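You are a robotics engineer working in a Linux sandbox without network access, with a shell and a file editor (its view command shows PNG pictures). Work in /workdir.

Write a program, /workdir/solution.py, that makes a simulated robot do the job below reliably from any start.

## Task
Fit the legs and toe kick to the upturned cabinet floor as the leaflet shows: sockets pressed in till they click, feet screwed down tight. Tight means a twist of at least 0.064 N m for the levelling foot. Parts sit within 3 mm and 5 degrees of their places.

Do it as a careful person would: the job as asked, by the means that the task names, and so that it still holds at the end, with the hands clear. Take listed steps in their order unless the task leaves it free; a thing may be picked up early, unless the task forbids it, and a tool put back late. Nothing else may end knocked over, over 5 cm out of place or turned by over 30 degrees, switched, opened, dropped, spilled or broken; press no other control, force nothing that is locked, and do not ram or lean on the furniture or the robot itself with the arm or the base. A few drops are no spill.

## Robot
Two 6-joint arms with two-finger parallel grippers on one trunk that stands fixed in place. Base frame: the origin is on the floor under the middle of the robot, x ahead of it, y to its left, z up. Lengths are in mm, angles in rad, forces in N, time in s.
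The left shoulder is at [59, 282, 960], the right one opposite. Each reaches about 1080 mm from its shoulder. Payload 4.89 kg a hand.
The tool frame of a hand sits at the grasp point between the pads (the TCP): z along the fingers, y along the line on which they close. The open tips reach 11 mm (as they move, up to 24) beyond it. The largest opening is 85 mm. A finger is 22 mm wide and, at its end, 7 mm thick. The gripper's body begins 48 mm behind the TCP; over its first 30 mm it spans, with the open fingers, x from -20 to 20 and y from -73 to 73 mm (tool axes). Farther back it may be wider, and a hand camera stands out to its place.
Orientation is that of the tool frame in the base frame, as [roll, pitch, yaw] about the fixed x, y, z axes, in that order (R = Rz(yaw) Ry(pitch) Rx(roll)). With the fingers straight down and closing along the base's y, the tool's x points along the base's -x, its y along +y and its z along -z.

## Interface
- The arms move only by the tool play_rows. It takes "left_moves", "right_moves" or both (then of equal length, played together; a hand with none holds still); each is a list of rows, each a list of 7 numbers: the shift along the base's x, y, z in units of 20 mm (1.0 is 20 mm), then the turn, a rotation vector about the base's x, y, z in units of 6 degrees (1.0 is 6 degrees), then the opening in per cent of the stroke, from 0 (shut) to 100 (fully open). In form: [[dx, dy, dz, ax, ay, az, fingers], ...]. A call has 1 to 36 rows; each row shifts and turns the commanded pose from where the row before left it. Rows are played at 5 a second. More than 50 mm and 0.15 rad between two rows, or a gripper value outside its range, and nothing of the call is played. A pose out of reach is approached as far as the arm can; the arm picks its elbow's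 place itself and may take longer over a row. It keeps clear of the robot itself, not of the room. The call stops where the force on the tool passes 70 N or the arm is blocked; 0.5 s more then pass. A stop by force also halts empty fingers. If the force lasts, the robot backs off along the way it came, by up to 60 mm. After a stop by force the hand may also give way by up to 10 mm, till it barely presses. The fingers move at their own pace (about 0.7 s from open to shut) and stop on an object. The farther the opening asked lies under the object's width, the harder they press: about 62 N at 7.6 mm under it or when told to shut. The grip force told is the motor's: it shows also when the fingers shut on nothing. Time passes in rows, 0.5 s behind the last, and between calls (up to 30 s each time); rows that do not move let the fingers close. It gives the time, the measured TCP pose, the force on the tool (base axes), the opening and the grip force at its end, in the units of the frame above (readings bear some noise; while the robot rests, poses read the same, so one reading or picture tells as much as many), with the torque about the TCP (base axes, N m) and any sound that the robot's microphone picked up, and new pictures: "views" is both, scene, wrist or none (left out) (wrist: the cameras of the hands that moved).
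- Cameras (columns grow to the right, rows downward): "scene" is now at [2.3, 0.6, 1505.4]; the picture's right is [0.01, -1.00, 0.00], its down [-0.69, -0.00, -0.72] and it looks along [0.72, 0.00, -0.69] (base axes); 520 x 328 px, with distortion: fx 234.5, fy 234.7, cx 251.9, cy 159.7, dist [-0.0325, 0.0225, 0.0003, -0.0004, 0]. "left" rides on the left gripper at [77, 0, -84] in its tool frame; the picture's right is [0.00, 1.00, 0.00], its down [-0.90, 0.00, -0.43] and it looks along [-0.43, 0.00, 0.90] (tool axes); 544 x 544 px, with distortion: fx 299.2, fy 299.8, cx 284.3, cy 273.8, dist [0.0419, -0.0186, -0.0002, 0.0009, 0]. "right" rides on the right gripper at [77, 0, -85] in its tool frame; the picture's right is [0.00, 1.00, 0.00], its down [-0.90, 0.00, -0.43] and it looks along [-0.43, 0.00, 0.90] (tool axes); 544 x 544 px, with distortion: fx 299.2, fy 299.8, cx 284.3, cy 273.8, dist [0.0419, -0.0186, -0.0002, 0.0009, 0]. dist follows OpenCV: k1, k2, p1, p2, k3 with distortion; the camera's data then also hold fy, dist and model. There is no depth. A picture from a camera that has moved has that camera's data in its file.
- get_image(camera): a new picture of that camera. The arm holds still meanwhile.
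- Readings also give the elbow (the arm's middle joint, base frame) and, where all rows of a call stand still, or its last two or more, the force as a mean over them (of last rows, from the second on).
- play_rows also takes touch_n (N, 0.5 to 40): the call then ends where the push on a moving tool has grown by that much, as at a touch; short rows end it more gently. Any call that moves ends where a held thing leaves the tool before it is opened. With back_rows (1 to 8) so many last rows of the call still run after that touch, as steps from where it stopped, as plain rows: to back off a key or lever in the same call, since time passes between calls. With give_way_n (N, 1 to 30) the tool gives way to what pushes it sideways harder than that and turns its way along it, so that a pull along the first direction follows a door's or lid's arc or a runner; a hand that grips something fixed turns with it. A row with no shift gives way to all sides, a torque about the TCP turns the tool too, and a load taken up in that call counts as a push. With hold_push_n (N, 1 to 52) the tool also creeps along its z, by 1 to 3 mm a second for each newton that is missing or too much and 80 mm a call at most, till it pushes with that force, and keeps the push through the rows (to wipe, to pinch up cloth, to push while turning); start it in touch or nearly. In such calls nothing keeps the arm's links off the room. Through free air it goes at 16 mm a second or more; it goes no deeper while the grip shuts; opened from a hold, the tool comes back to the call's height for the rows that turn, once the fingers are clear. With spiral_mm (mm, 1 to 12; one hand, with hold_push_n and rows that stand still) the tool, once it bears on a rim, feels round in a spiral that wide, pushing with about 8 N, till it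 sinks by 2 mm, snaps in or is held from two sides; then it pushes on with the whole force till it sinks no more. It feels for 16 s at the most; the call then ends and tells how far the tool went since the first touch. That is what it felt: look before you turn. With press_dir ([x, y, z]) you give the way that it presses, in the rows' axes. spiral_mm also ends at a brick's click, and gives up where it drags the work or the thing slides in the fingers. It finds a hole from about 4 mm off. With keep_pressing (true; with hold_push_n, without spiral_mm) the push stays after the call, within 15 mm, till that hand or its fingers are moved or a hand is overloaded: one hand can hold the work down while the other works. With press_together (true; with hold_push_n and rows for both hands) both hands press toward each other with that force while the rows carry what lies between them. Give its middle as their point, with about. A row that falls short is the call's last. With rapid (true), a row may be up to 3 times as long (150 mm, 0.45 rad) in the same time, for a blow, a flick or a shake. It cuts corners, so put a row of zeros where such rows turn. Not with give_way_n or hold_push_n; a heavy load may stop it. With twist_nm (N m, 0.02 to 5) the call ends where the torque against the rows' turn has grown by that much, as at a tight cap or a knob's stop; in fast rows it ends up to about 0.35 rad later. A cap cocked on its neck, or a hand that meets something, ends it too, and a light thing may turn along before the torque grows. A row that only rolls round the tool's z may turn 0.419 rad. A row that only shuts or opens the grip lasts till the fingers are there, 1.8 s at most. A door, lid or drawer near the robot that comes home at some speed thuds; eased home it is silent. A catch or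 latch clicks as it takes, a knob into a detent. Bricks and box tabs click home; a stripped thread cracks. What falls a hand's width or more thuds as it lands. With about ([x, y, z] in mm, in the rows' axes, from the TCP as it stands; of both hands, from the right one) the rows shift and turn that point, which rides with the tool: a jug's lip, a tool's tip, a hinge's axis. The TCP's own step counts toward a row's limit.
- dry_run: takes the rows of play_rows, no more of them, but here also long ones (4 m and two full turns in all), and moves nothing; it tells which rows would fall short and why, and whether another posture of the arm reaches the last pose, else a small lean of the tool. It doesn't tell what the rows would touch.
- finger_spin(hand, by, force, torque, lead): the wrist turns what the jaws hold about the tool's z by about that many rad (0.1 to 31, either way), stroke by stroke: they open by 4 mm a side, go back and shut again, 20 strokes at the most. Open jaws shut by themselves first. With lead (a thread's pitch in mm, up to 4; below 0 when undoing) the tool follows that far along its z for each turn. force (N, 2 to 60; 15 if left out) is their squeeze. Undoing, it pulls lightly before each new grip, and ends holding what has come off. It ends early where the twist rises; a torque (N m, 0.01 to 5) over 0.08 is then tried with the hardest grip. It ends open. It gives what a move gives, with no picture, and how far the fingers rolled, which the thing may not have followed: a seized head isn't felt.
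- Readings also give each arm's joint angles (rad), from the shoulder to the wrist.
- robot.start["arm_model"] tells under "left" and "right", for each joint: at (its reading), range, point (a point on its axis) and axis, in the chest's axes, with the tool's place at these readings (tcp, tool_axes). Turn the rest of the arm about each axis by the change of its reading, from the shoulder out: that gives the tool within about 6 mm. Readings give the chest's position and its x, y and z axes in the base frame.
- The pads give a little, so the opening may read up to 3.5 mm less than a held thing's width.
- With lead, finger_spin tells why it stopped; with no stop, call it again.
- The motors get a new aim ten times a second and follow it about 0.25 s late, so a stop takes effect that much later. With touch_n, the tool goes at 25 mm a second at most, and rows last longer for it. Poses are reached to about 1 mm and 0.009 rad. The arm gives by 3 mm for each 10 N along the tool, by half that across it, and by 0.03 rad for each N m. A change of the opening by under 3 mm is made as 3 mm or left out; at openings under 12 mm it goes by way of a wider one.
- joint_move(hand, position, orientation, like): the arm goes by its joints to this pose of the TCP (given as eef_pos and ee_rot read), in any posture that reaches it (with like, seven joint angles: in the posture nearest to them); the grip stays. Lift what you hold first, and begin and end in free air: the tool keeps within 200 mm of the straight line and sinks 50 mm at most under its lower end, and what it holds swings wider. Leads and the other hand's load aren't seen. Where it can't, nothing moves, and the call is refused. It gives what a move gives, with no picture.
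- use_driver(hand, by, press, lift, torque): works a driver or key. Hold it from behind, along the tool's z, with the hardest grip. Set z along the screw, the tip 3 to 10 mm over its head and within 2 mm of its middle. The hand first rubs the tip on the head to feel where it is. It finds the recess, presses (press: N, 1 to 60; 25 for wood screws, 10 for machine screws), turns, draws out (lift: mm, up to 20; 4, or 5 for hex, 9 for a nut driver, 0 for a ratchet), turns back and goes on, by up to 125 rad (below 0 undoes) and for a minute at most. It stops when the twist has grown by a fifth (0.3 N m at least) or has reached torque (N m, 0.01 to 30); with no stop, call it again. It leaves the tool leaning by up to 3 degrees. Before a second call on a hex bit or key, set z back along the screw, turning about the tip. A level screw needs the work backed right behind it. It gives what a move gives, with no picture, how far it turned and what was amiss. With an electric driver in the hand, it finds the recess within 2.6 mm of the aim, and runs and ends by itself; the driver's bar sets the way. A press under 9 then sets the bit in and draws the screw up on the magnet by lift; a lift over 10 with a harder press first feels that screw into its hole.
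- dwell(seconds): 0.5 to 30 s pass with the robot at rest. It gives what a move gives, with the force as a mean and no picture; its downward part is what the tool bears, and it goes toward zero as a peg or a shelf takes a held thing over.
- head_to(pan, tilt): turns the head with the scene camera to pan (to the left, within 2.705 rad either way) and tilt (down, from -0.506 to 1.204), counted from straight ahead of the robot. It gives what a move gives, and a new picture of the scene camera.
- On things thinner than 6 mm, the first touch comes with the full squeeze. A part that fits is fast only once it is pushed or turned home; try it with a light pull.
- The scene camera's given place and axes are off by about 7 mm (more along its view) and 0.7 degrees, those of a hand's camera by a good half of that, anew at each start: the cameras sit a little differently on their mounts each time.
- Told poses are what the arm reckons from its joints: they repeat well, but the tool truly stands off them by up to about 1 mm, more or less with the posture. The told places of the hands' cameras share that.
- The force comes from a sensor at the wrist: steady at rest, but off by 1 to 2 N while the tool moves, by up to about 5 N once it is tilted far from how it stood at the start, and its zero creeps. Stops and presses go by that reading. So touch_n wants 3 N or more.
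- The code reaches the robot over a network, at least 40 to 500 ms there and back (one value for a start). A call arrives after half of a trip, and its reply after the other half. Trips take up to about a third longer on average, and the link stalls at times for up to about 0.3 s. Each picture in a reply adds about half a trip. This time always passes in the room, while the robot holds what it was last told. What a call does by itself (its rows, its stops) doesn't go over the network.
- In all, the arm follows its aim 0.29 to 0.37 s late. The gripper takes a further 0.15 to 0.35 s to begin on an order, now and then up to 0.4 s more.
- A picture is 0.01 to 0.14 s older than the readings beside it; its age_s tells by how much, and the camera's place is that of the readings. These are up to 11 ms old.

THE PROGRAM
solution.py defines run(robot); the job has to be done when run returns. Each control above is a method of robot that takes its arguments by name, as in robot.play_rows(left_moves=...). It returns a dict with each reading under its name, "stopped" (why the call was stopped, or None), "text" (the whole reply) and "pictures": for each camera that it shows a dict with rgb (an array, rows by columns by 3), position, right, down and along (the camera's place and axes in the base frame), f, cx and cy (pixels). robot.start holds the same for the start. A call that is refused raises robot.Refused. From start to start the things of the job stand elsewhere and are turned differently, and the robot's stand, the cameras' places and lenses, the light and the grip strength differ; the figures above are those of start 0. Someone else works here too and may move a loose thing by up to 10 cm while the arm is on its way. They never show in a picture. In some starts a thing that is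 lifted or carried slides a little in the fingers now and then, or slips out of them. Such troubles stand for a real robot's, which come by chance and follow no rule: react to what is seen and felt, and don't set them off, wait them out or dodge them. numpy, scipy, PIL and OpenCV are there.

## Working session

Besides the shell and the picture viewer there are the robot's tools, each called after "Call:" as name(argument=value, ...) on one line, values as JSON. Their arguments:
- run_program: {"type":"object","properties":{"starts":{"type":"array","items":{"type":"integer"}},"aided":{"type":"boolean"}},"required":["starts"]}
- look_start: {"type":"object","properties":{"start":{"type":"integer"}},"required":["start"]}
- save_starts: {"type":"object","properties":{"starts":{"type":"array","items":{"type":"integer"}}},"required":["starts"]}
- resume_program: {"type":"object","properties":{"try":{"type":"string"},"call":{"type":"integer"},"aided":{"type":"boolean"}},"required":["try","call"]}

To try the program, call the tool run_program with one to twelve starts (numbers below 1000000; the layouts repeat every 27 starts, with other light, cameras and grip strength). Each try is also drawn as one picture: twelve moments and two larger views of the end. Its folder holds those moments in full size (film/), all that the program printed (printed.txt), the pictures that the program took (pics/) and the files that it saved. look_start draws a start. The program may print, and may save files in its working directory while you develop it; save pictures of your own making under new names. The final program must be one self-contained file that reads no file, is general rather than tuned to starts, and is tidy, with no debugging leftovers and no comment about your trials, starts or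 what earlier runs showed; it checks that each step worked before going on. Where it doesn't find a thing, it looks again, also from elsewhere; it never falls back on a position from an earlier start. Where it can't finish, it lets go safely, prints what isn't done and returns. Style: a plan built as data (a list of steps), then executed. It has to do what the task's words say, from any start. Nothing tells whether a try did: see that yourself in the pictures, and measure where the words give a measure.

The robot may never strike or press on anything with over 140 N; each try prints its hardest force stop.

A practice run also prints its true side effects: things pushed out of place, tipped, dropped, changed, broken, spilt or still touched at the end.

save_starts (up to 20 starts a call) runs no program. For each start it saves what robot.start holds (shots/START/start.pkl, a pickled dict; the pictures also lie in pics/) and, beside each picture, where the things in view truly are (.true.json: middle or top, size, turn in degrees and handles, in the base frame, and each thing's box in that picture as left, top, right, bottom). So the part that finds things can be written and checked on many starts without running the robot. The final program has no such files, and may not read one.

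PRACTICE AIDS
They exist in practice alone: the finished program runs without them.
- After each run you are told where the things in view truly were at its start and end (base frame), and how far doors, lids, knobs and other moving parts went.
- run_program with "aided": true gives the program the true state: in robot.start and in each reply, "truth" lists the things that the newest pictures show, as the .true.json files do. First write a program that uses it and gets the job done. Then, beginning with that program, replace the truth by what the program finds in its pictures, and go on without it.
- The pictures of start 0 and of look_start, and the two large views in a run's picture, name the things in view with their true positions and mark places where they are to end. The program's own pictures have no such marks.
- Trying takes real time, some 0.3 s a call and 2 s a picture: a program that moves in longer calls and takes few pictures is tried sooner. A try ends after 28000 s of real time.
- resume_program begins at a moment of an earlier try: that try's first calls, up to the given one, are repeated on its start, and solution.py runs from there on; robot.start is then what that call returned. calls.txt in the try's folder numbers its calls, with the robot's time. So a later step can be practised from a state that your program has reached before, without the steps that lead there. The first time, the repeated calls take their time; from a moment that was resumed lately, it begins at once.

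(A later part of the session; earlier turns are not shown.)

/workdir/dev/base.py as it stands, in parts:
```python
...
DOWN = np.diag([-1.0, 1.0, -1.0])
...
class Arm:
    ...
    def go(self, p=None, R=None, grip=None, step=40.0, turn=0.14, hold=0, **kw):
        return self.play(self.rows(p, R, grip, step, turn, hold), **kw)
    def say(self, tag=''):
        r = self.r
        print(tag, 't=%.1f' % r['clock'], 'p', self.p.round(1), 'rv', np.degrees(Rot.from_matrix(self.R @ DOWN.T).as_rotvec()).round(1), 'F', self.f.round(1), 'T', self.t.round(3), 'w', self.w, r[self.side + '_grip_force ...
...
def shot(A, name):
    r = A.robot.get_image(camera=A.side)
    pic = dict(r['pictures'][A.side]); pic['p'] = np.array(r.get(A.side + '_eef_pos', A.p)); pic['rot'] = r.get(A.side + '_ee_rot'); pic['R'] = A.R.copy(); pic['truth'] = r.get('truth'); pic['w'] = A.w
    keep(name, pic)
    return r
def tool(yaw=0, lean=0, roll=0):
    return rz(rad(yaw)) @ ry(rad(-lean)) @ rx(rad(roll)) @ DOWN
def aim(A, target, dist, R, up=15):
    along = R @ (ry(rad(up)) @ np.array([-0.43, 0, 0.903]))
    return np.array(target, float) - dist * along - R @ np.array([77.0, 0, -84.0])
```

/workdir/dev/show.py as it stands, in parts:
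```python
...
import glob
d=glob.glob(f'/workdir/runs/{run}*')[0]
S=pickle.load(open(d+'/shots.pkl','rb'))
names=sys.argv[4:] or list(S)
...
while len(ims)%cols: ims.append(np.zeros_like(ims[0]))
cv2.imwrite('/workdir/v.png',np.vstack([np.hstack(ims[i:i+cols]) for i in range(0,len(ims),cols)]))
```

Call:
run_program(starts=[0], aided=true)

```text
start 0: the program ran to its end; ended at 131 s after 101 calls; force stops 0; side effects: none; picture: runs/005_start0/film.png
truly, at the start (base frame, mm): toe kick board middle [825.0, 381.0, 801.0], turned 180.0 degrees; cabinet leg middle [851.0, -424.0, 793.0], turned 47.0 degrees; cabinet leg middle [880.0, -340.0, 793.0], turned -90.0 degrees; cabinet leg middle [787.0, -392.0, 793.0], turned -100.0 degrees; cabinet leg middle [993.0, -330.0, 793.0], turned 96.0 degrees; toe kick clip middle [905.0, 221.0, 766.0], turned -52.0 degrees; toe kick clip middle [923.0, 300.0, 766.0], turned -90.0 degrees; leg socket middle [710.0, 205.0, 770.0], turned -90.0 degrees; levelling foot middle [658.0, -243.0, 768.0], turned 33.0 degrees; leg socket middle [710.0, 300.0, 770.0], turned -90.0 degrees; levelling foot middle [668.0, -401.0, 768.0], turned -179.0 degrees; leg socket middle [800.0, 205.0, 770.0], turned -90.0 degrees; levelling foot middle [807.0, -273.0, 768.0], turned -12.0 degrees; leg socket middle [789.0, 317.0, 770.0], turned -157.0 degrees; levelling foot middle [988.0, -419.0, 768.0], turned 2.0 degrees; cabinet floor panel middle [825.0, -20.0, 759.0], turned -90.0 degrees
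truly, at the end (base frame, mm): toe kick board middle [825.0, 381.0, 801.0], turned 180.0 degrees; cabinet leg middle [851.0, -424.0, 793.0], turned 47.0 degrees; cabinet leg middle [880.0, -340.0, 793.0], turned -90.0 degrees; cabinet leg middle [787.0, -392.0, 793.0], turned -100.0 degrees; cabinet leg middle [993.0, -330.0, 793.0], turned 96.0 degrees; toe kick clip middle [905.0, 221.0, 766.0], turned -52.0 degrees; toe kick clip middle [923.0, 300.0, 766.0], turned -90.0 degrees; leg socket middle [710.0, 205.0, 770.0], turned -90.0 degrees; levelling foot middle [658.0, -243.0, 768.0], turned 33.0 degrees; leg socket middle [710.0, 300.0, 770.0], turned -90.0 degrees; levelling foot middle [668.0, -401.0, 768.0], turned -179.0 degrees; leg socket middle [800.0, 205.0, 770.0], turned -90.0 degrees; levelling foot middle [807.0, -273.0, 768.0], turned -12.0 degrees; leg socket middle [789.0, 317.0, 770.0], turned -157.0 degrees; levelling foot middle [988.0, -419.0, 768.0], turned 2.0 degrees; leg parts board middle [825.0, -20.0, 756.0], turned -90.0 degrees
e {}
cal t=37.2 p [875.1 -50.2 890.1] rv [ 0.3 -0.2 89.9] F [ 0.  -0.2  0.6] T [0.02 0.01 0.01] w 85.2 0.0 None {}
cal t=40.6 p [838.  -50.  893.6] rv [ -0.1 -14.7   0.2] F [-0.1  1.   0.5] T [-0.13  0.01 -0.02] w 85.2 0.0 None {}
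cal t=42.9 p [860.5 -34.6 946.6] rv [ -0.1   0.  -45. ] F [ 0.5 -0.7 -0.1] T [0.1  0.06 0.  ] w 85.2 0.0 None {}
cal t=44.4 p [863.9 -30.7 954. ] rv [  0.1  -0.2 -63.8] F [-0.3  1.   0.1] T [-0.15 -0.04  0.  ] w 85.2 0.1 None {}
cal t=46.2 p [876.  -50.4 890.1] rv [  0.2   0.  -90.1] F [-0.2  0.2  1.1] T [-0.02 -0.02  0.01] w 85.2 0.1 None {}
cal t=49.6 p [881.2 -50.2 870. ] rv [-0.1 -0.   0.1] F [-0.2  0.4  0.3] T [-0.05 -0.03  0.01] w 85.2 0.0 None {}
taken ['stopped', 'text', 'taken', 'truth', 'pictures']
sock t=56.5 p [729.4 204.7 830. ] rv [-0.1  0.1  0.3] F [ 0.2 -0.5 -0.2] T [0.08 0.04 0.01] w 85.2 0.1 None {}
sock t=61.1 p [685.  205.3 827.3] rv [  0.3 -45.2  -0.3] F [-1.2 -0.1 -1.5] T [ 0.02 -0.29  0.07] w 85.2 0.1 None {}
sock t=67.4 p [709.7 224.6 829.6] rv [-0.3  0.2 89.8] F [-0.3 -0.3 -0.1] T [ 0.03 -0.04  0.04] w 85.2 0.1 None {}
sock t=71.9 p [710.1 176.4 833.9] rv [ 31.4 -31.4  86. ] F [-0.5  0.   0.4] T [-0.06 -0.06 -0.04] w 85.2 0.0 None {}
clip t=77.9 p [942.9 299.8 820.7] rv [ 0.1  0.4 -0.3] F [-0.1  0.   0.1] T [-0.02 -0.03  0.02] w 85.2 0.0 None {}
clip t=82.2 p [899.6 299.4 827.3] rv [ -0.1 -34.9   0.1] F [-1.1 -0.3 -1. ] T [ 0.02 -0.24  0.06] w 85.2 0.2 None {}
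clip t=88.0 p [922.9 319.6 820.2] rv [ 0.1 -0.1 90.1] F [-0.3  0.2 -0.2] T [-0.03 -0.06  0.02] w 85.2 0.1 None {}
clip t=92.3 p [921.9 280.4 820.2] rv [ 31.6 -31.2  85.9] F [-0.2  0.5  1. ] T [-0.15 -0.02 -0.03] w 85.2 0.0 None {}
foot t=100.4 p [ 677.9 -243.5  824.1] rv [-0.   0.1  0.1] F [ 0.   0.2 -0.1] T [-0.03  0.    0.01] w 85.2 0.0 None {}
foot t=105.3 p [ 614.6 -242.4  819.6] rv [  0.  -55.5   0.1] F [-0.9  0.3  3.2] T [-0.03  0.26  0.03] w 85.2 0.0 None {}
foot t=110.0 p [ 630.5 -269.8  824. ] rv [ 19.4 -47.4  42. ] F [-2.3  1.5  2.5] T [-0.35 -0.05 -0.26] w 85.2 0.1 None {}
leg t=115.1 p [ 787.3 -392.5  896.7] rv [0.2 0.  0.2] F [-1.1  0.7  0. ] T [-0.12 -0.15  0.  ] w 85.2 0.1 None {}
leg t=120.0 p [ 756.5 -422.9  854.7] rv [ 18.  -42.8  42.7] F [-2.6  1.5  1.9] T [-0.29 -0.16 -0.26] w 85.2 0.1 None {}
leg t=124.3 p [ 787.4 -431.2  848.5] rv [ 39.3 -38.8  83.9] F [-3.5  1.3  1.1] T [-0.29 -0.35 -0.35] w 85.2 0.0 None {}
leg t=130.1 p [ 731.6 -391.7  867.3] rv [  0.2 -39.8   0. ] F [-0.4  0.2  2.4] T [-0.02  0.14  0.04] w 85.2 0.1 None {}
```

```bash
cd /workdir && cat > dev/crop.py <<'E'
import sys,pickle,cv2,numpy as np,glob
# usage: crop.py run half scale cols gamma name[:cx:cy]...
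run,half,scale,cols,gam=sys.argv[1],int(sys.argv[2]),float(sys.argv[3]),int(sys.argv[4]),float(sys.argv[5])
d=glob.glob(f'/workdir/runs/{run}*')[0]
S=pickle.load(open(d+'/shots.pkl','rb'))
ims=[]
for n in sys.argv[6:]:
    q=n.split(':'); cx,cy=(int(q[1]),int(q[2])) if len(q)>1 else (284,260)
    im=cv2.copyMakeBorder(S[q[0]]['rgb'],half,half,half,half,0)[cy:cy+2*half,cx:cx+2*half]
    im=np.ascontiguousarray(im[::-1,::-1,::-1])
    im=(255*(im/255.)**gam).astype(np.uint8)
    im=cv2.resize(im,None,fx=scale,fy=scale,interpolation=cv2.INTER_CUBIC)
    cv2.putText(im,q[0],(5,15),0,0.5,(0,255,255),1)
    ims.append(im)
while len(ims)%cols: ims.append(np.zeros_like(ims[0]))
cv2.imwrite('/workdir/v.png',np.vstack([np.hstack(ims[i:i+cols]) for i in range(0,len(ims),cols)]))
E
python3 dev/crop.py 005 95 2.1 4 0.7 sock0 sock1 sock2 sock3 clip0 clip1 clip2 clip3 foot0 foot1 leg1 leg2
```

```text
(no output)
```

View /workdir/v.png

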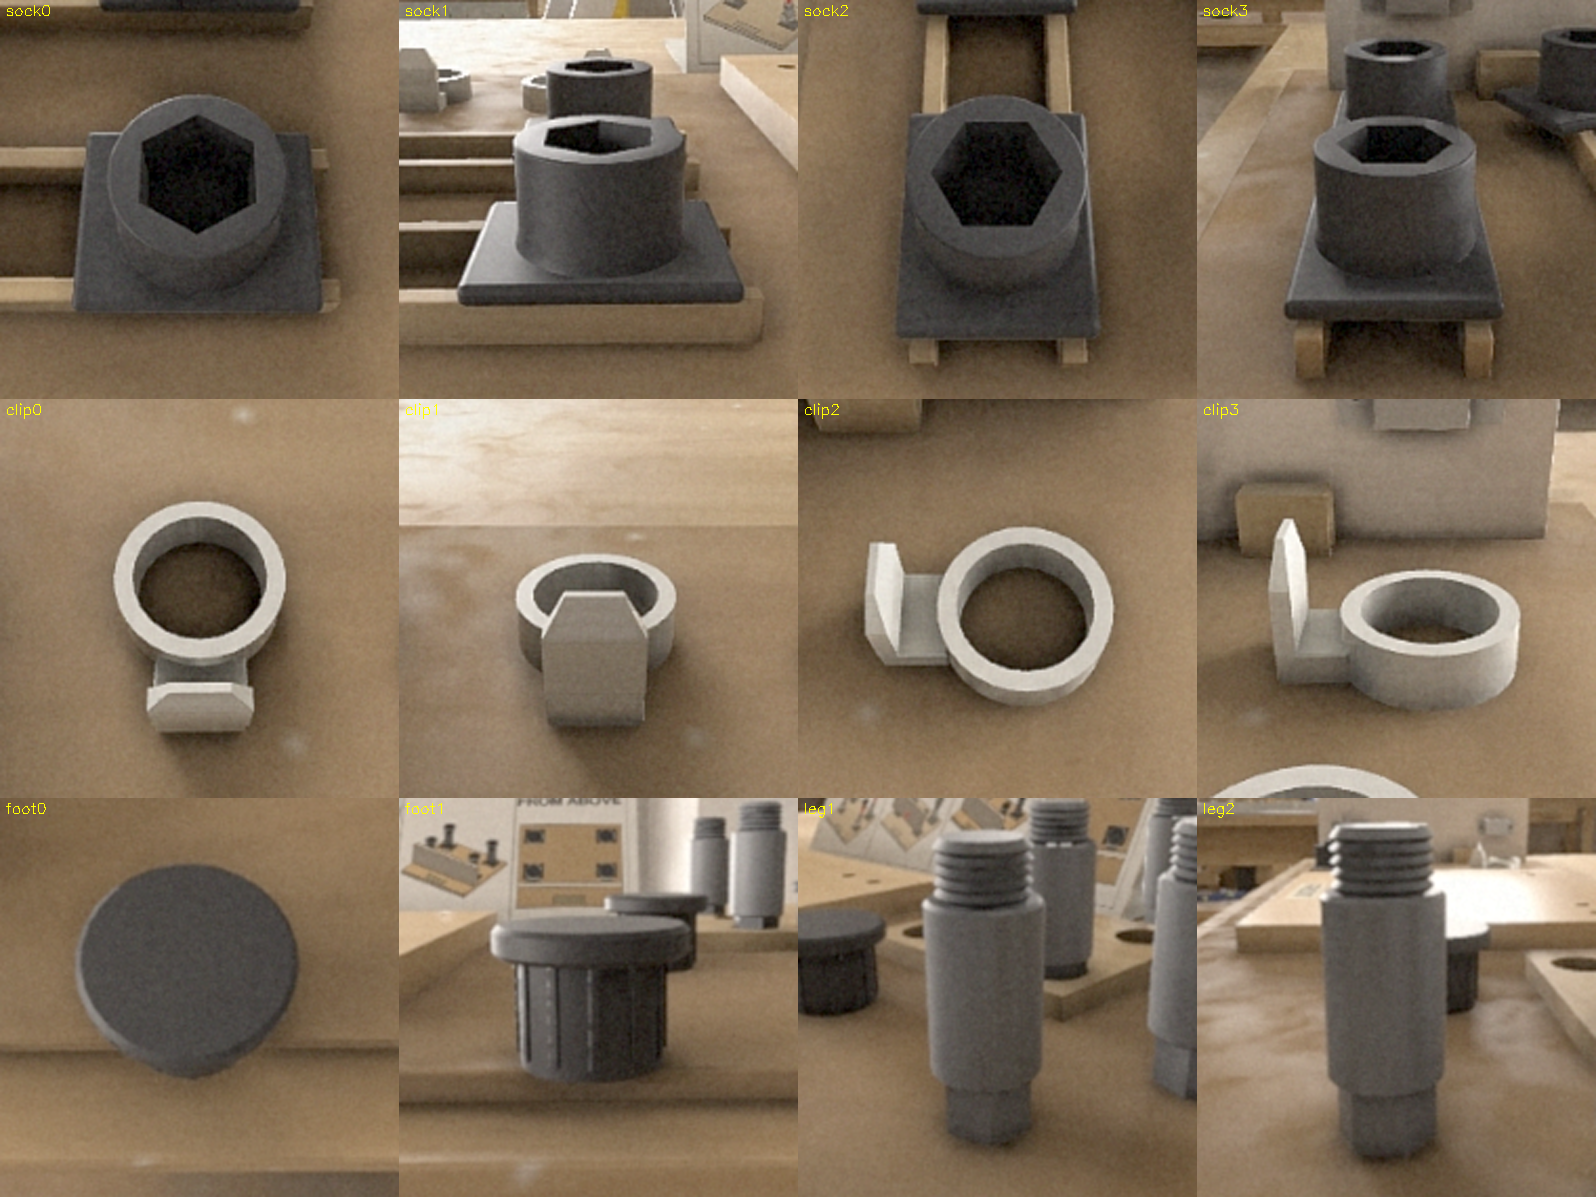

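```bash
cd /workdir && cat > dev/cal1.py <<'E'
import pickle,cv2,numpy as np
from scipy.optimize import least_squares
from scipy.spatial.transform import Rotation as Rot
S=pickle.load(open('runs/005_start0/shots.pkl','rb'))
def cam(pic,d=np.zeros(6)):
    R=np.array([pic['right'],pic['down'],pic['along']]).T
    u,_,vt=np.linalg.svd(R); R=u@vt
    return R@Rot.from_rotvec(d[3:]).as_matrix(), pic['position']+R@d[:3]
def proj(pic,P,d=np.zeros(6),di=np.zeros(4)):
    R,c=cam(pic,d); q=(np.atleast_2d(P)-c)@R
    x,y=q[:,0]/q[:,2],q[:,1]/q[:,2]; k1,k2,p1,p2,k3=pic['dist']; r2=x*x+y*y
    g=1+(k1+di[3])*r2+k2*r2*r2
    return np.c_[(pic['f']+di[0])*(x*g+2*p1*x*y+p2*(r2+2*x*x))+pic['cx']+di[1],(pic['fy']+di[0])*(y*g+p1*(r2+2*y*y)+2*p2*x*y)+pic['cy']+di[2]]
H=np.array([[x,-20+y,768] for x in (817,925) for y in (-126,-94,94,126)],float)
if __name__=='__main__':
  for side in ('left','right'):
    obs=[]
    for i in range(9):
        pic=S[f'{side}cal{i}']; g=pic['rgb'][...,0].astype(np.float32)
        bg=cv2.medianBlur(pic['rgb'][...,0].copy(),41).astype(np.float32)
        dark=1-g/np.maximum(bg,1)
        n,lab,st,ce=cv2.connectedComponentsWithStats((dark>0.3).astype(np.uint8))
        uv=proj(pic,H)
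        for j in range(8):
            dd=np.linalg.norm(ce-uv[j],axis=1); dd[(st[:,4]<30)|(st[:,4]>400)]=99
            k=dd.argmin()
            if dd[k]<14 and 20<ce[k].min() and ce[k].max()<524:
                m=cv2.dilate((lab==k).astype(np.uint8),np.ones((3,3)))>0
                w=np.clip((dark-0.1)/0.4,0,1)*m; yy,xx=np.mgrid[:544,:544]
                obs.append((i,j,(w*xx).sum()/w.sum(),(w*yy).sum()/w.sum()))
    for intr in (0,1):
        def res(x):
            P=x[6:30].reshape(8,3)
            return np.concatenate([proj(S[f'{side}cal{i}'],P[j],x[:6],x[30:]*intr)[0]-[u,v] for i,j,u,v in obs])
        r=least_squares(res,np.r_[np.zeros(6),H.ravel(),np.zeros(4)],loss='soft_l1',f_scale=0.3,x_scale='jac')
        print(side,len(obs),'rms',np.sqrt(np.mean(r.fun**2)).round(2),np.median(abs(r.fun)).round(2),r.x[:3].round(2),np.degrees(r.x[3:6]).round(2),r.x[30:].round(3)); print(r.x[6:30].reshape(8,3).round(2).T)
        if not intr:
            e=r.fun.reshape(-1,2); ii=np.array([o[0] for o in obs])
            print([(int((ii==i).sum()),*e[ii==i].mean(0).round(2).tolist()) for i in range(9) if (ii==i).any()])
E
python3 dev/cal1.py; python3 - <<'E'
import pickle,numpy as np
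from scipy.spatial.transform import Rotation as Rot
S=pickle.load(open('/workdir/runs/005_start0/shots.pkl','rb'))
for n in ['leftcal0','leftcal1','leftcal2','leftcal4','rightcal0','rightcal2','rightcal5']:
    p=S[n]; R=p['R']; Rc=np.array([p['right'],p['down'],p['along']]).T
    print(n,(R.T@(p['position']-p['p'])).round(2),(R.T@Rc[:,2]).round(4),(R.T@Rc[:,0]).round(4),p['age_s'])
print([t for t in S['leftcal0']['truth'] if 'parts' in t['name']],[t for k in S for t in S[k]['truth'] if 'parts' in t['name']][:1])
E
```

```text
left 39 rms 0.1 0.07 [-0.94 -0.01  0.83] [ 0.23  0.35 -0.07] [-100.923  -54.18    54.141  -64.892]
[[ 804.82  804.81  718.61  803.89  920.09  919.98  919.38  919.34]
 [-141.43 -109.95   93.72   93.47 -141.72 -109.77   68.37  100.45]
 [ 769.19  768.34  768.69  778.92  767.91  767.94  767.78  767.72]]
[(6, -0.08, 0.07), (6, 0.01, 0.01), (5, 0.02, 0.03), (2, -0.15, -0.15), (4, 0.04, 0.04), (5, 0.18, -0.07), (5, -0.05, -0.02), (2, -0.03, -0.14), (4, -0.01, 0.05)]
left 39 rms 0.09 0.06 [-0.78  0.16  2.37] [ 0.64 -0.1   0.29] [-6.681 -2.052 -2.428 -0.009]
[[ 802.06  802.42  931.01  803.44  920.33  920.21  920.44  920.57]
 [-144.46 -112.17  400.99   95.3  -145.86 -112.7    69.04  101.6 ]
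 [ 769.21  768.24  766.62  779.21  767.32  767.7   768.23  768.26]]
right 43 rms 0.11 0.06 [-2.95 -3.66 -3.65] [0.45 0.28 0.65] [35.706 -1.98  10.649  6.487]
[[ 804.61  804.58  804.53  804.55  919.29  919.42  919.51  919.54]
 [-140.24 -108.47   69.21  101.11 -140.17 -108.41   69.29  101.34]
 [ 766.77  766.72  766.53  766.4   766.53  766.25  765.98  765.81]]
[(8, 0.07, 0.12), (5, 0.02, -0.01), (4, -0.01, -0.01), (2, 0.07, -0.08), (7, 0.01, -0.01), (5, -0.06, -0.09), (4, -0.25, -0.1), (4, 0.15, 0.03), (4, -0.11, 0.0)]
right 43 rms 0.1 0.07 [-2.84 -3.52 -4.43] [0.14 0.36 0.66] [3.178 0.601 2.01  0.012]
[[ 805.32  805.25  805.28  805.38  918.85  919.01  919.12  919.15]
 [-139.15 -107.85   67.83   99.15 -139.34 -107.92   68.13   99.76]
 [ 766.98  766.77  766.84  766.87  766.48  766.18  765.97  765.76]]
leftcal0 [ 76.6   -0.68 -84.4 ] [-4.281e-01  9.000e-04  9.037e-01] [ 9.e-04  1.e+00 -6.e-04] 0.021
leftcal1 [ 76.44  -0.48 -84.8 ] [-4.289e-01 -5.000e-04  9.034e-01] [9.e-04 1.e+00 1.e-03] 0.034
leftcal2 [ 76.15  -0.48 -84.33] [-4.300e-01 -3.000e-04  9.028e-01] [0.002  1.     0.0014] 0.021
leftcal4 [ 76.78  -0.88 -84.57] [-0.4298  0.0018  0.9029] [ 0.0018  1.     -0.0012] 0.039
rightcal0 [ 76.27   0.24 -83.95] [-0.4282  0.0025  0.9036] [ 0.0014  1.     -0.0022] 0.025
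rightcal2 [ 76.58  -0.56 -83.98] [-0.4317  0.0017  0.9021] [ 0.001   1.     -0.0014] 0.02
rightcal5 [ 76.58   0.49 -84.3 ] [-0.4278 -0.      0.9039] [1.3e-03 1.0e+00 7.0e-04] 0.038
[] [{'name': 'leg parts board', 'centre': [825.0, -20.0, 756.0], 'size': [880.0, 350.0, 32.0], 'yaw': -90.0, 'tilt': 0, 'foot_top_z': [739.0, 772.0]}]
```

```bash
cd /workdir && cat > dev/geo0.py <<'E'
import pickle,cv2,math,numpy as np
from scipy.optimize import least_squares
from scipy.spatial.transform import Rotation as Rot
from scipy import ndimage as ndi
def unit(v): return v/np.maximum(np.linalg.norm(v,axis=-1,keepdims=True),1e-12)
def ring(r,z,n=36,x=0,y=0):
    a=np.arange(n)*2*np.pi/n; return np.c_[x+r*np.cos(a),y+r*np.sin(a),np.full(n,float(z))]
def hexring(af,z,n=36):
    a=np.arange(n)*2*np.pi/n; r=af/2/np.cos((a+np.pi/6)%(np.pi/3)-np.pi/6)
    return np.c_[r*np.cos(a),r*np.sin(a),np.full(n,float(z))]
def hex6(af,z):
    a=(np.arange(6)+.5)*np.pi/3; r=af/np.sqrt(3); return np.c_[r*np.cos(a),r*np.sin(a),np.full(6,float(z))]
def rect(x0,x1,y0,y1,z): return np.array([[x0,y0,z],[x1,y0,z],[x1,y1,z],[x0,y1,z]],float)
def solid(*rings):
    cap=lambda r:np.tile(r.mean(0),(len(r),1))
    return np.array([cap(rings[0]),*rings,cap(rings[-1])])
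def box(x0,x1,y0,y1,z0,z1): return solid(rect(x0,x1,y0,y1,z0),rect(x0,x1,y0,y1,z1))
class Mesh:
    def __init__(s,solids,like=None):
        Q=[];E=[];FF=[];k=0
        for S in solids:
            m,n=len(S)-1,S.shape[1]; N=np.roll(S,-1,1)
            Q.append(np.stack([S[:-1],N[:-1],N[1:],S[1:]],2).reshape(-1,4,3))
            f=k+np.arange(m*n).reshape(m,n); k+=m*n
            E.append(np.stack([S[:-1],S[1:]],2).reshape(-1,2,3)); FF.append(np.c_[np.roll(f,1,1).ravel(),f.ravel()])
            E.append(np.stack([S[:-1],N[:-1]],2).reshape(-1,2,3)); FF.append(np.c_[np.roll(f,1,0).ravel(),f.ravel()])
        s.Q=Q=np.vstack(Q);E=np.vstack(E);FF=np.vstack(FF)
        s.N=unit(np.cross(Q[:,2]-Q[:,0],Q[:,3]-Q[:,1])); s.C=Q.mean(1)
        L=np.linalg.norm(E[:,1]-E[:,0],axis=1); cs=(s.N[FF[:,0]]*s.N[FF[:,1]]).sum(1)
        if like is None:
            cnt=np.where((L>0.3)&(cs<0.9999),np.maximum(1,np.round(L/2.0)),0).astype(int)
            s.e=np.repeat(np.arange(len(E)),cnt); s.u=np.concatenate([(np.arange(c)+.5)/c for c in cnt if c])
        else: s.e,s.u=like.e,like.u
        s.P=E[s.e,0]+(E[s.e,1]-E[s.e,0])*s.u[:,None]; s.T=unit(E[s.e,1]-E[s.e,0]); s.F=FF[s.e]; s.crease=cs[s.e]<0.9
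        s.In=np.cross(s.N[:,None],np.roll(Q,-1,1)-Q); s.In0=(s.In*Q).sum(2)
    def hidden(s,c,P):
        fr=((c-s.C)*s.N).sum(1)>0
        N,In,In0=s.N[fr],s.In[fr],s.In0[fr]
        D=P-c; den=D@N.T; t=((s.C[fr]-c)*N).sum(1)/np.where(abs(den)<1e-9,-1e-9,den)
        hit=(t>0)&(t<1-0.4/np.linalg.norm(D,axis=1)[:,None])
        for k in range(4): hit&=(In[:,k]@c-In0[:,k])+t*(D@In[:,k].T)>=-1e-6
        return hit.any(1)
    def visible(s,c):
        fr=(((c-s.C)*s.N).sum(1)>0)[s.F]
        i=np.flatnonzero((fr[:,0]!=fr[:,1])|(s.crease&fr[:,0]))
        return i[~s.hidden(c,s.P[i])]
class View:
    def __init__(s,pic,d=np.zeros(6)):
        R=np.array([pic['right'],pic['down'],pic['along']]).T
        u,_,vt=np.linalg.svd(R); R=u@vt
        s.R=R@Rot.from_rotvec(d[3:]).as_matrix(); s.c=pic['position']+R@d[:3]; s.pic=pic
        s.im=cv2.GaussianBlur(pic['rgb'].astype(np.float32),(0,0),0.7)
    def proj(s,P):
        pic=s.pic;q=(P-s.c)@s.R
        x,y=q[...,0]/q[...,2],q[...,1]/q[...,2]; k1,k2,p1,p2,k3=pic['dist']; r2=x*x+y*y
        g=1+k1*r2+k2*r2*r2
        return np.stack([pic['f']*(x*g+2*p1*x*y+p2*(r2+2*x*x))+pic['cx'],pic['fy']*(y*g+p1*(r2+2*y*y)+2*p2*x*y)+pic['cy']],-1)
    def edges(s,P,T,reach):
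        uv=s.proj(P); t=unit(s.proj(P+T*0.1)-uv); n=np.c_[-t[:,1],t[:,0]]
        o=np.arange(-reach-1,reach+1.01,0.5); prof=0
        for a in (-1.5,0,1.5):
            xy=(uv[:,None]+a*t[:,None]+o[:,None]*n[:,None]).astype(np.float32)
            prof=prof+cv2.remap(s.im,xy[...,0],xy[...,1],cv2.INTER_CUBIC)/3
        g=np.linalg.norm(prof[:,2:]-prof[:,:-2],axis=2); o=o[1:-1]
        pk=(g[:,1:-1]>=g[:,:-2])&(g[:,1:-1]>g[:,2:])
        sc=pk*np.sqrt(g[:,1:-1])*np.exp(-0.5*(o[1:-1]/(0.6*reach))**2); k=sc.argmax(1)+1; r=np.arange(len(k))
        a,b,c=g[r,k-1],g[r,k],g[r,k+1]; off=o[k]+0.25*(a-c)/np.minimum(a-2*b+c,-1e-6)
        w=np.clip((b-3)/10,0,1)*(sc.max(1)>0)
        off=np.where(w>0,off,0)
        return uv+off[:,None]*n,n,w
def pose(x):
    return Rot.from_rotvec(x[3:6]).as_matrix(),x[:3]
def fitdims(make,dims,free,groups,iters=(6,4,3,2,2,2),tiltfree=False,shift=0.4):
    """groups: list of (views,[x,y,z,rx,ry,rz])"""
    nv=sum(len(g[0]) for g in groups)
    x=np.r_[[dims[k] for k in free],np.concatenate([g[1] for g in groups]),np.zeros(2*nv)].astype(float); nf=len(free); x0=x.copy(); no=nf+6*len(groups)
    D=lambda x:{**dims,**dict(zip(free,x[:nf]))}
    for reach in iters:
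        M=Mesh(make(**D(x))); obs=[]; vi=0
        for gi,(views,_) in enumerate(groups):
            R,t=pose(x[nf+6*gi:])
            for v in views:
                i=M.visible((v.c-t)@R); q,n,w=v.edges(M.P[i]@R.T+t+v.R[:,:2]@x[no+2*vi:no+2*vi+2],M.T[i]@R.T,reach); obs.append((gi,vi,v,i,q,n,w)); vi+=1
        def res(x):
            m=Mesh(make(**D(x)),M); out=[]
            for gi,vi,v,i,q,n,w in obs:
                R,t=pose(x[nf+6*gi:]); out.append(w*((v.proj(m.P[i]@R.T+t+v.R[:,:2]@x[no+2*vi:no+2*vi+2])-q)*n).sum(1))
            out.append((x[:no]-x0[:no])*0.05); out.append(x[no:]*0.3/shift)
            return np.concatenate(out)
        r=least_squares(res,x,loss='cauchy',f_scale=reach/5,max_nfev=8,x_scale='jac'); x=r.x
    print({k:round(float(v),2) for k,v in D(x).items()},'med',np.median(abs(r.fun)).round(2))
    ims=[];vi=0;M=Mesh(make(**D(x)))
    for gi,(views,_) in enumerate(groups):
        R,t=pose(x[nf+6*gi:]); print('  pose',t.round(2),np.degrees(Rot.from_matrix(R).as_euler('xyz')).round(1))
        for v in views:
            i=M.visible((v.c-t)@R); ims.append(overlay(v,v.proj(M.P[i]@R.T+t+v.R[:,:2]@x[no+2*vi:no+2*vi+2]))); vi+=1
    return ims
def overlay(v,uv,size=380,gam=0.7,half=None):
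    c=(uv.min(0)+uv.max(0))/2; h=half or np.ptp(uv,axis=0).max()/2+10; k=size/(2*h)
    A=np.array([[-k,0,size/2+k*c[0]],[0,-k,size/2+k*c[1]]])
    im=cv2.warpAffine((255*(v.pic['rgb'][...,::-1]/255.)**gam).astype(np.uint8),A,(size,size),flags=cv2.INTER_CUBIC)
    for p in uv@A[:,:2].T+A[:,2]: cv2.circle(im,(int(p[0]*8),int(p[1]*8)),8,(0,255,0),-1,cv2.LINE_AA,3)
    return im
def sheet(ims,cols,name='/workdir/v.png'):
    ims=list(ims)
    while len(ims)%cols: ims.append(np.zeros_like(ims[0]))
    cv2.imwrite(name,np.vstack([np.hstack(ims[i:i+cols]) for i in range(0,len(ims),cols)]))
E
cat > dev/fit1.py <<'E'
from geo0 import *
S=pickle.load(open('../runs/005_start0/shots.pkl','rb'))
dl=np.r_[-0.94,-0.01,0.83,np.radians([.23,.35,-.07])]; dr=np.r_[-2.95,-3.66,-3.65,np.radians([.45,.28,.65])]
def socket(a,b,t,r,h,af): return [box(-a,a,-b,b,0,t),solid(ring(r,t),ring(r,h),hexring(af,h),hexring(af,t+2))]
def clip(ri,ro,h,nw,nh,y0,y1,w,h1,h2,w2,y2,y3):
    return [np.array([ring(ri,0),ring(ro,0),ring(ro,h),ring(ri,h),ring(ri,0)]),box(-nw,nw,-y0,-ro+2.5,0,nh),solid(rect(-w,w,-y1,-y0,0),rect(-w,w,-y1,-y0,h1),rect(-w2,w2,-y3,-y2,h2))]
def foot(r1,r2,h1,h2): return [solid(ring(r1,0),ring(r1,h1),ring(r2,h1),ring(r2,h2))]
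def leg(af,h1,r,h2,rt,h3): return [solid(hex6(af,0),hex6(af,h1)),solid(ring(r,h1),ring(r,h2),ring(rt,h2),ring(rt,h3))]
ims=fitdims(socket,dict(a=30,b=24,t=5,r=19,h=30,af=25),'a b t r h af'.split(),[([View(S[f'sock{i}'],dl) for i in range(4)],[710,205,760,0,0,-np.pi/2])])
d=dict(ri=16.5,ro=21,h=14,nw=11,nh=7,y0=30,y1=35,w=12,h1=25,h2=34,w2=7,y2=32,y3=33.5)
ims+=fitdims(clip,d,list(d),[([View(S[f'clip{i}'],dl) for i in range(4)],[930,300,750,0,0,-np.pi/2])])
d=dict(r1=19,r2=25,h1=28,h2=36)
ims+=fitdims(foot,d,list(d),[([View(S[f'foot{i}'],dr) for i in range(3)],[658,-243,750,0,0,0])])[:2]
d=dict(af=24,h1=18,r=16,h2=68,rt=13,h3=85)
ims+=fitdims(leg,d,list(d),[([View(S[f'leg{i}'],dr) for i in range(1,4)],[787,-392,750,0,0,np.radians(-100)])])[:2]
sheet(ims,4)
E
cd dev && python3 fit1.py
```

```text
{'a': 28.92, 'b': 22.94, 't': 5.05, 'r': 19.04, 'h': 29.56, 'af': 24.05} med 0.14
  pose [709.78 203.73 765.81] [ -0.2  -0.3 -89.9]
{'ri': 16.44, 'ro': 21.09, 'h': 13.78, 'nw': 11.01, 'nh': 7.35, 'y0': 30.66, 'y1': 35.22, 'w': 11.11, 'h1': 23.66, 'h2': 33.88, 'w2': 6.09, 'y2': 32.01, 'y3': 33.97} med 0.09
  pose [930.19 298.17 749.98] [ -0.1  -0.1 -89.8]
{'r1': 18.37, 'r2': 22.49, 'h1': 26.32, 'h2': 33.88} med 0.14
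  pose [ 651.7  -243.01  762.42] [-0.2  0.2  2.3]
{'af': 23.96, 'h1': 18.57, 'r': 15.95, 'h2': 67.89, 'rt': 12.68, 'h3': 83.48} med 0.24
  pose [ 785.57 -391.05  751.17] [ -0.5  -0.  -98.8]
```

View /workdir/v.png

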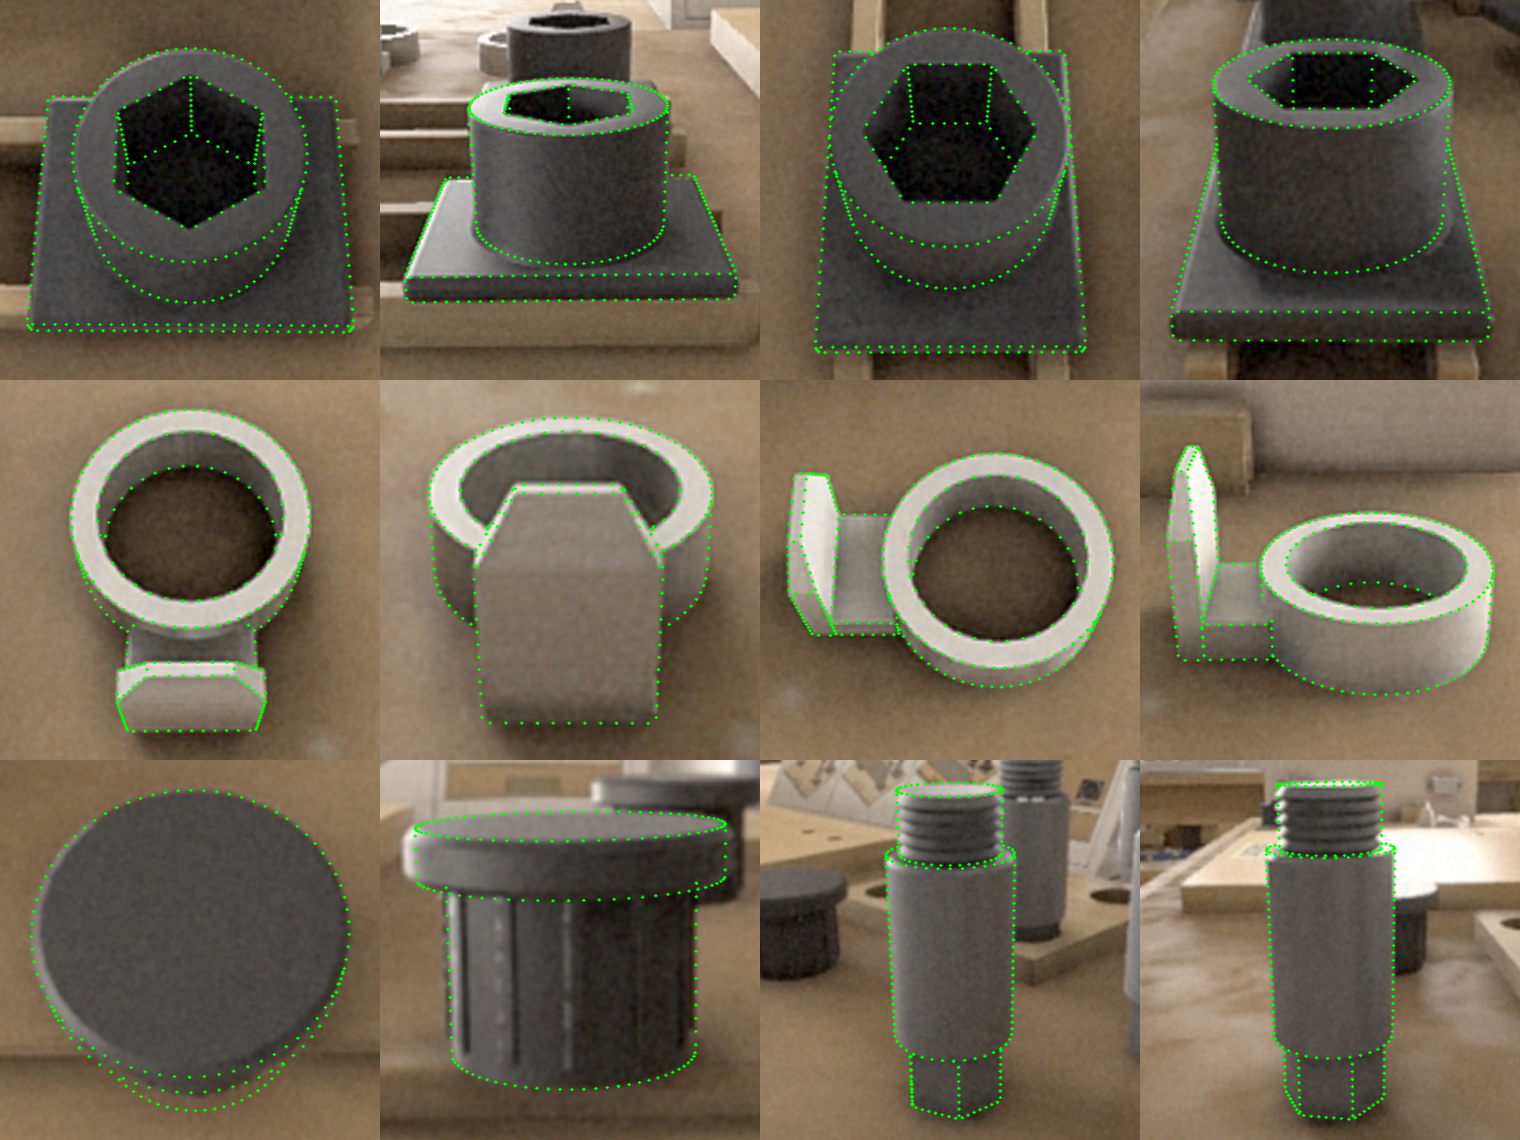

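```bash
cd /workdir/dev && python3 - <<'E'
s=open('geo0.py').read()
s=s.replace("out.append((x[:no]-x0[:no])*0.05); out.append(x[no:]*0.3/shift)\n            return np.concatenate(out)","e=np.concatenate(out); k=reach/5; e=np.sign(e)*k*np.sqrt(np.log1p((e/k)**2))\n            return np.r_[e,(x[:no]-x0[:no])*0.05,x[no:]*1.5/shift]")
s=s.replace("loss='cauchy',f_scale=reach/5,max_nfev=8","max_nfev=10")
s=s.replace("'med',","'shifts',x[no:].round(1),'med',").replace("iters=(6,4,3,2,2,2)","iters=(10,8,6,4,3,2,2,2)")
open('geo0.py','w').write(s)
E
python3 fit1.py
```

```text
{'a': 29.41, 'b': 23.11, 't': 5.04, 'r': 19.54, 'h': 29.94, 'af': 24.73} shifts [-0.  -0.   0.  -0.1  0.  -0.   0.   0. ] med 0.17
  pose [709.44 203.91 761.06] [ -0.7  -0.3 -89.8]
{'ri': 16.46, 'ro': 21.11, 'h': 13.82, 'nw': 11.02, 'nh': 7.33, 'y0': 30.75, 'y1': 35.29, 'w': 11.1, 'h1': 23.72, 'h2': 33.96, 'w2': 6.11, 'y2': 32.1, 'y3': 34.07} shifts [-0.2  0.2  0.2 -0.3 -0.1  0.2  0.3  0.1] med 0.1
  pose [929.89 298.82 749.9 ] [ -0.2   0.  -89.9]
{'r1': 18.53, 'r2': 23.82, 'h1': 27.82, 'h2': 35.78} shifts [-0.   0.1 -0.1 -0.2  0.1  0.2] med 0.17
  pose [ 657.6  -243.45  749.47] [-0.3  0.3  0.7]
{'af': 23.96, 'h1': 21.87, 'r': 16.0, 'h2': 71.24, 'rt': 11.1, 'h3': 86.59} shifts [ 0.1 -0.1 -0.1  0.2 -0.  -0. ] med 0.19
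  pose [ 785.95 -391.    747.69] [ -0.7   0.  -98.7]
```

```bash
cd /workdir && cat >> dev/base.py <<'E'
def ik(side, p, R):
    """Joint angles and spare reach (mm) of the usual posture."""
    if side == 'right':
        M = np.diag([1.0, -1, 1]); p, R = M @ p, M @ R @ M
    z = R[:, 2]
    w = p - 242.0 * z - [60, 420, 960]
    rr = math.hypot(w[0], w[1])
    az = math.atan2(w[1], w[0]) + math.asin(min(1, 137.0 / rr))
    e, n = np.array([math.cos(az), math.sin(az), 0]), np.array([-math.sin(az), math.cos(az), 0])
    a = np.cross(z, n); s5 = np.linalg.norm(a); a = -a / s5
    a = -a if False else a
    a = np.cross(n, z) / s5 * -1
    u, v = (w - 100 * a) @ e, (w - 100 * a)[2]
    d = math.hypot(u, v)
    q3 = math.acos(np.clip((d * d - 425 ** 2 - 392 ** 2) / (2 * 425 * 392), -1, 1))
    q1 = math.atan2(u, v) - math.atan2(392 * math.sin(q3), 425 + 392 * math.cos(q3))
    q4 = q1 + q3 + math.atan2(a[2], a @ e)
    q5 = math.atan2(s5, -(z @ n))
    q6 = math.atan2(R[:, 1] @ a, -(R[:, 0] @ a)) * -1
    return np.array([-az, q1, 0, q3, q4, q5, q6]), 817 - d
E
cat > dev/t_ik.py <<'E'
exec(open('/workdir/dev/base.py').read())
np.set_printoptions(precision=3,suppress=True)
def t(side,p,r,q): print(ik(side,np.array(p),Rot.from_euler('xyz',r).as_matrix()),q)
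t('left',[699.0,100.1,1050.2],[-3.137,0.696,-3.136],[0.351,0.337,0.0,1.73,2.733,1.791,0.278])
t('right',[408.2,-592.6,1008.4],[3.14,-0.002,3.142],[-0.812,-0.257,0.0,2.138,1.881,1.571,-0.812])
t('right',[591.4,-220.6,1078.3],[-3.141,0,3.141],[0.12,0.152,0.0,1.571,1.723,1.571,0.122])
print(ik('left',np.array([961.4,-69.9,991.8]),tool(0,40)),ik('left',np.array([959.4,-82.5,962.4]),tool(0,40)))
for P in ([920,35,865],[920,85,865],[920,135,865],[870,35,865],[920,-175,790],[805,-175,790],[920,-125,790],[870,-175,790]):
    az=np.degrees(np.arctan2(P[1]-420,P[0]-60))
    print(P,[round(ik('left',np.array(P,float),tool(az,l))[1]) for l in (0,5,10,15,20,25,30,35,40,45,50)])
E
python3 dev/t_ik.py
```

```text
(array([0.345, 0.337, 0.   , 1.732, 2.735, 1.789, 0.274]), 286.9574219261805) [0.351, 0.337, 0.0, 1.73, 2.733, 1.791, 0.278]
(array([-0.82 , -0.259,  0.   ,  2.141,  1.88 ,  1.571, -0.821]), 424.1278170063995) [-0.812, -0.257, 0.0, 2.138, 1.881, 1.571, -0.812]
(array([0.115, 0.15 , 0.   , 1.574, 1.724, 1.571, 0.116]), 239.8641140893235) [0.12, 0.152, 0.0, 1.571, 1.723, 1.571, 0.122]
(array([0.427, 1.378, 0.   , 0.   , 2.03 , 1.84 , 0.335]), -0.41612173223325044) (array([0.441, 1.414, 0.   , 0.   , 2.064, 1.849, 0.347]), -0.4720943024127564)
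[920, 35, 865] [-28, -6, 16, 37, 56, 75, 91, 106, 119, 129, 137]
[920, 85, 865] [-9, 13, 35, 56, 76, 94, 111, 126, 139, 149, 157]
[920, 135, 865] [8, 30, 52, 73, 93, 111, 128, 143, 156, 166, 174]
[870, 35, 865] [17, 39, 61, 82, 102, 120, 137, 152, 165, 176, 184]
[920, -175, 790] [-123, -101, -80, -61, -42, -26, -11, 2, 13, 21, 27]
[805, -175, 790] [-30, -8, 13, 33, 51, 68, 83, 96, 106, 115, 120]
[920, -125, 790] [-95, -73, -52, -33, -15, 2, 17, 30, 41, 49, 55]
[870, -175, 790] [-82, -60, -39, -20, -1, 15, 30, 43, 54, 62, 68]
```

```bash
cd /workdir && sed -i 's/137.0 \/ rr/133.3 \/ rr/' dev/base.py && cat >> dev/base.py <<'E'
def tr(r, name):
    return [(t['centre'], t['yaw'], t['tilt']) for t in r.get('truth') or [] if name in t['name']]
def extra(r):
    skip = ('clock', 'left_', 'right_', 'chest', 'head pan', 'left joints', 'right joints')
    t = [l for l in r['text'].splitlines() if not l.startswith(skip)]
    if t: print('   >>', ' | '.join(t), [k for k in r if not k.startswith(skip) and k not in ('text', 'stopped', 'truth', 'pictures')])
def look_from(A, target, dist, R, name, up=8):
    A.go(aim(A, target, dist, R, up), R, hold=1); A.say(name); return shot(A, name)
E
cat > dev/e3.py <<'E'
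def run(robot):
    L, Rr = Arm(robot, 'left'), Arm(robot, 'right')
    L.go([710, 205, 860], DOWN, grip=70)
    L.go([710, 205, 790], step=20, hold=1); L.say('at')
    extra(L.go(grip=0, hold=2)); L.say('grip')
    L.go([710, 205, 860], step=20, hold=1); L.say('lift'); print(tr(shot(L, 'held'), 'socket'))
    L.go([650, 60, 1080])
    Rr.go([650, -300, 1000], tool(90, 0))
    Rr.go([650, -250, 1000], tool(90, 65))
    look_from(Rr, [650, 60, 1130], 300, tool(90, 65), 'side0', 12)
    look_from(Rr, [650, 60, 1060], 180, tool(90, 65), 'side1', 12)
    L.go(R=tool(-90, 0)); shot(Rr, 'side2')
    look_from(Rr, [650, 60, 1130], 300, tool(90, 65), 'side3', 12)
    L.go(R=tool(-90, 50))
    look_from(Rr, [650, 40, 1060], 180, tool(90, 65), 'side4', 12)
    Rr.go([650, -300, 1000], tool(90, 0)); Rr.go([600, -350, 1000], DOWN)
    L.go(R=DOWN)
    L.go([805, 85, 830]); L.go([805, 85, 813], hold=2); L.say('over'); print(tr(shot(L, 'over'), 'socket'))
    r = L.go([805, 85, 790], step=2, touch_n=5); L.say('touch'); extra(r)
    extra(L.go(hold=3)); L.say('rest')
    for f in (10, 20, 30, 40, 50):
        r = L.go(hold=6, hold_push_n=f); L.say('push%d' % f); extra(r)
    print(tr(shot(L, 'in'), 'socket'))
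    extra(L.go(hold=3)); L.say('rest')
    r = L.go(L.p + [0, 0, 4], step=1, touch_n=6); L.say('pull'); extra(r)
    L.go(grip=70, hold=2); L.say('open')
    L.go(L.p + [0, 0, 60]); print(tr(shot(L, 'after'), 'socket'))
    # is the panel loose?
    L.go([740, 150, 860], grip=0); L.go([740, 140, 778], step=10); L.say('beside')
    r = L.go([740, 110, 778], step=3, touch_n=25); L.say('pushed'); extra(r)
    L.go([740, 140, 780]); L.go([740, 140, 900], grip=100); print(tr(shot(L, 'after2'), 'panel'))
E
cat dev/base.py dev/e3.py > solution.py
```

```text
(no output)
```

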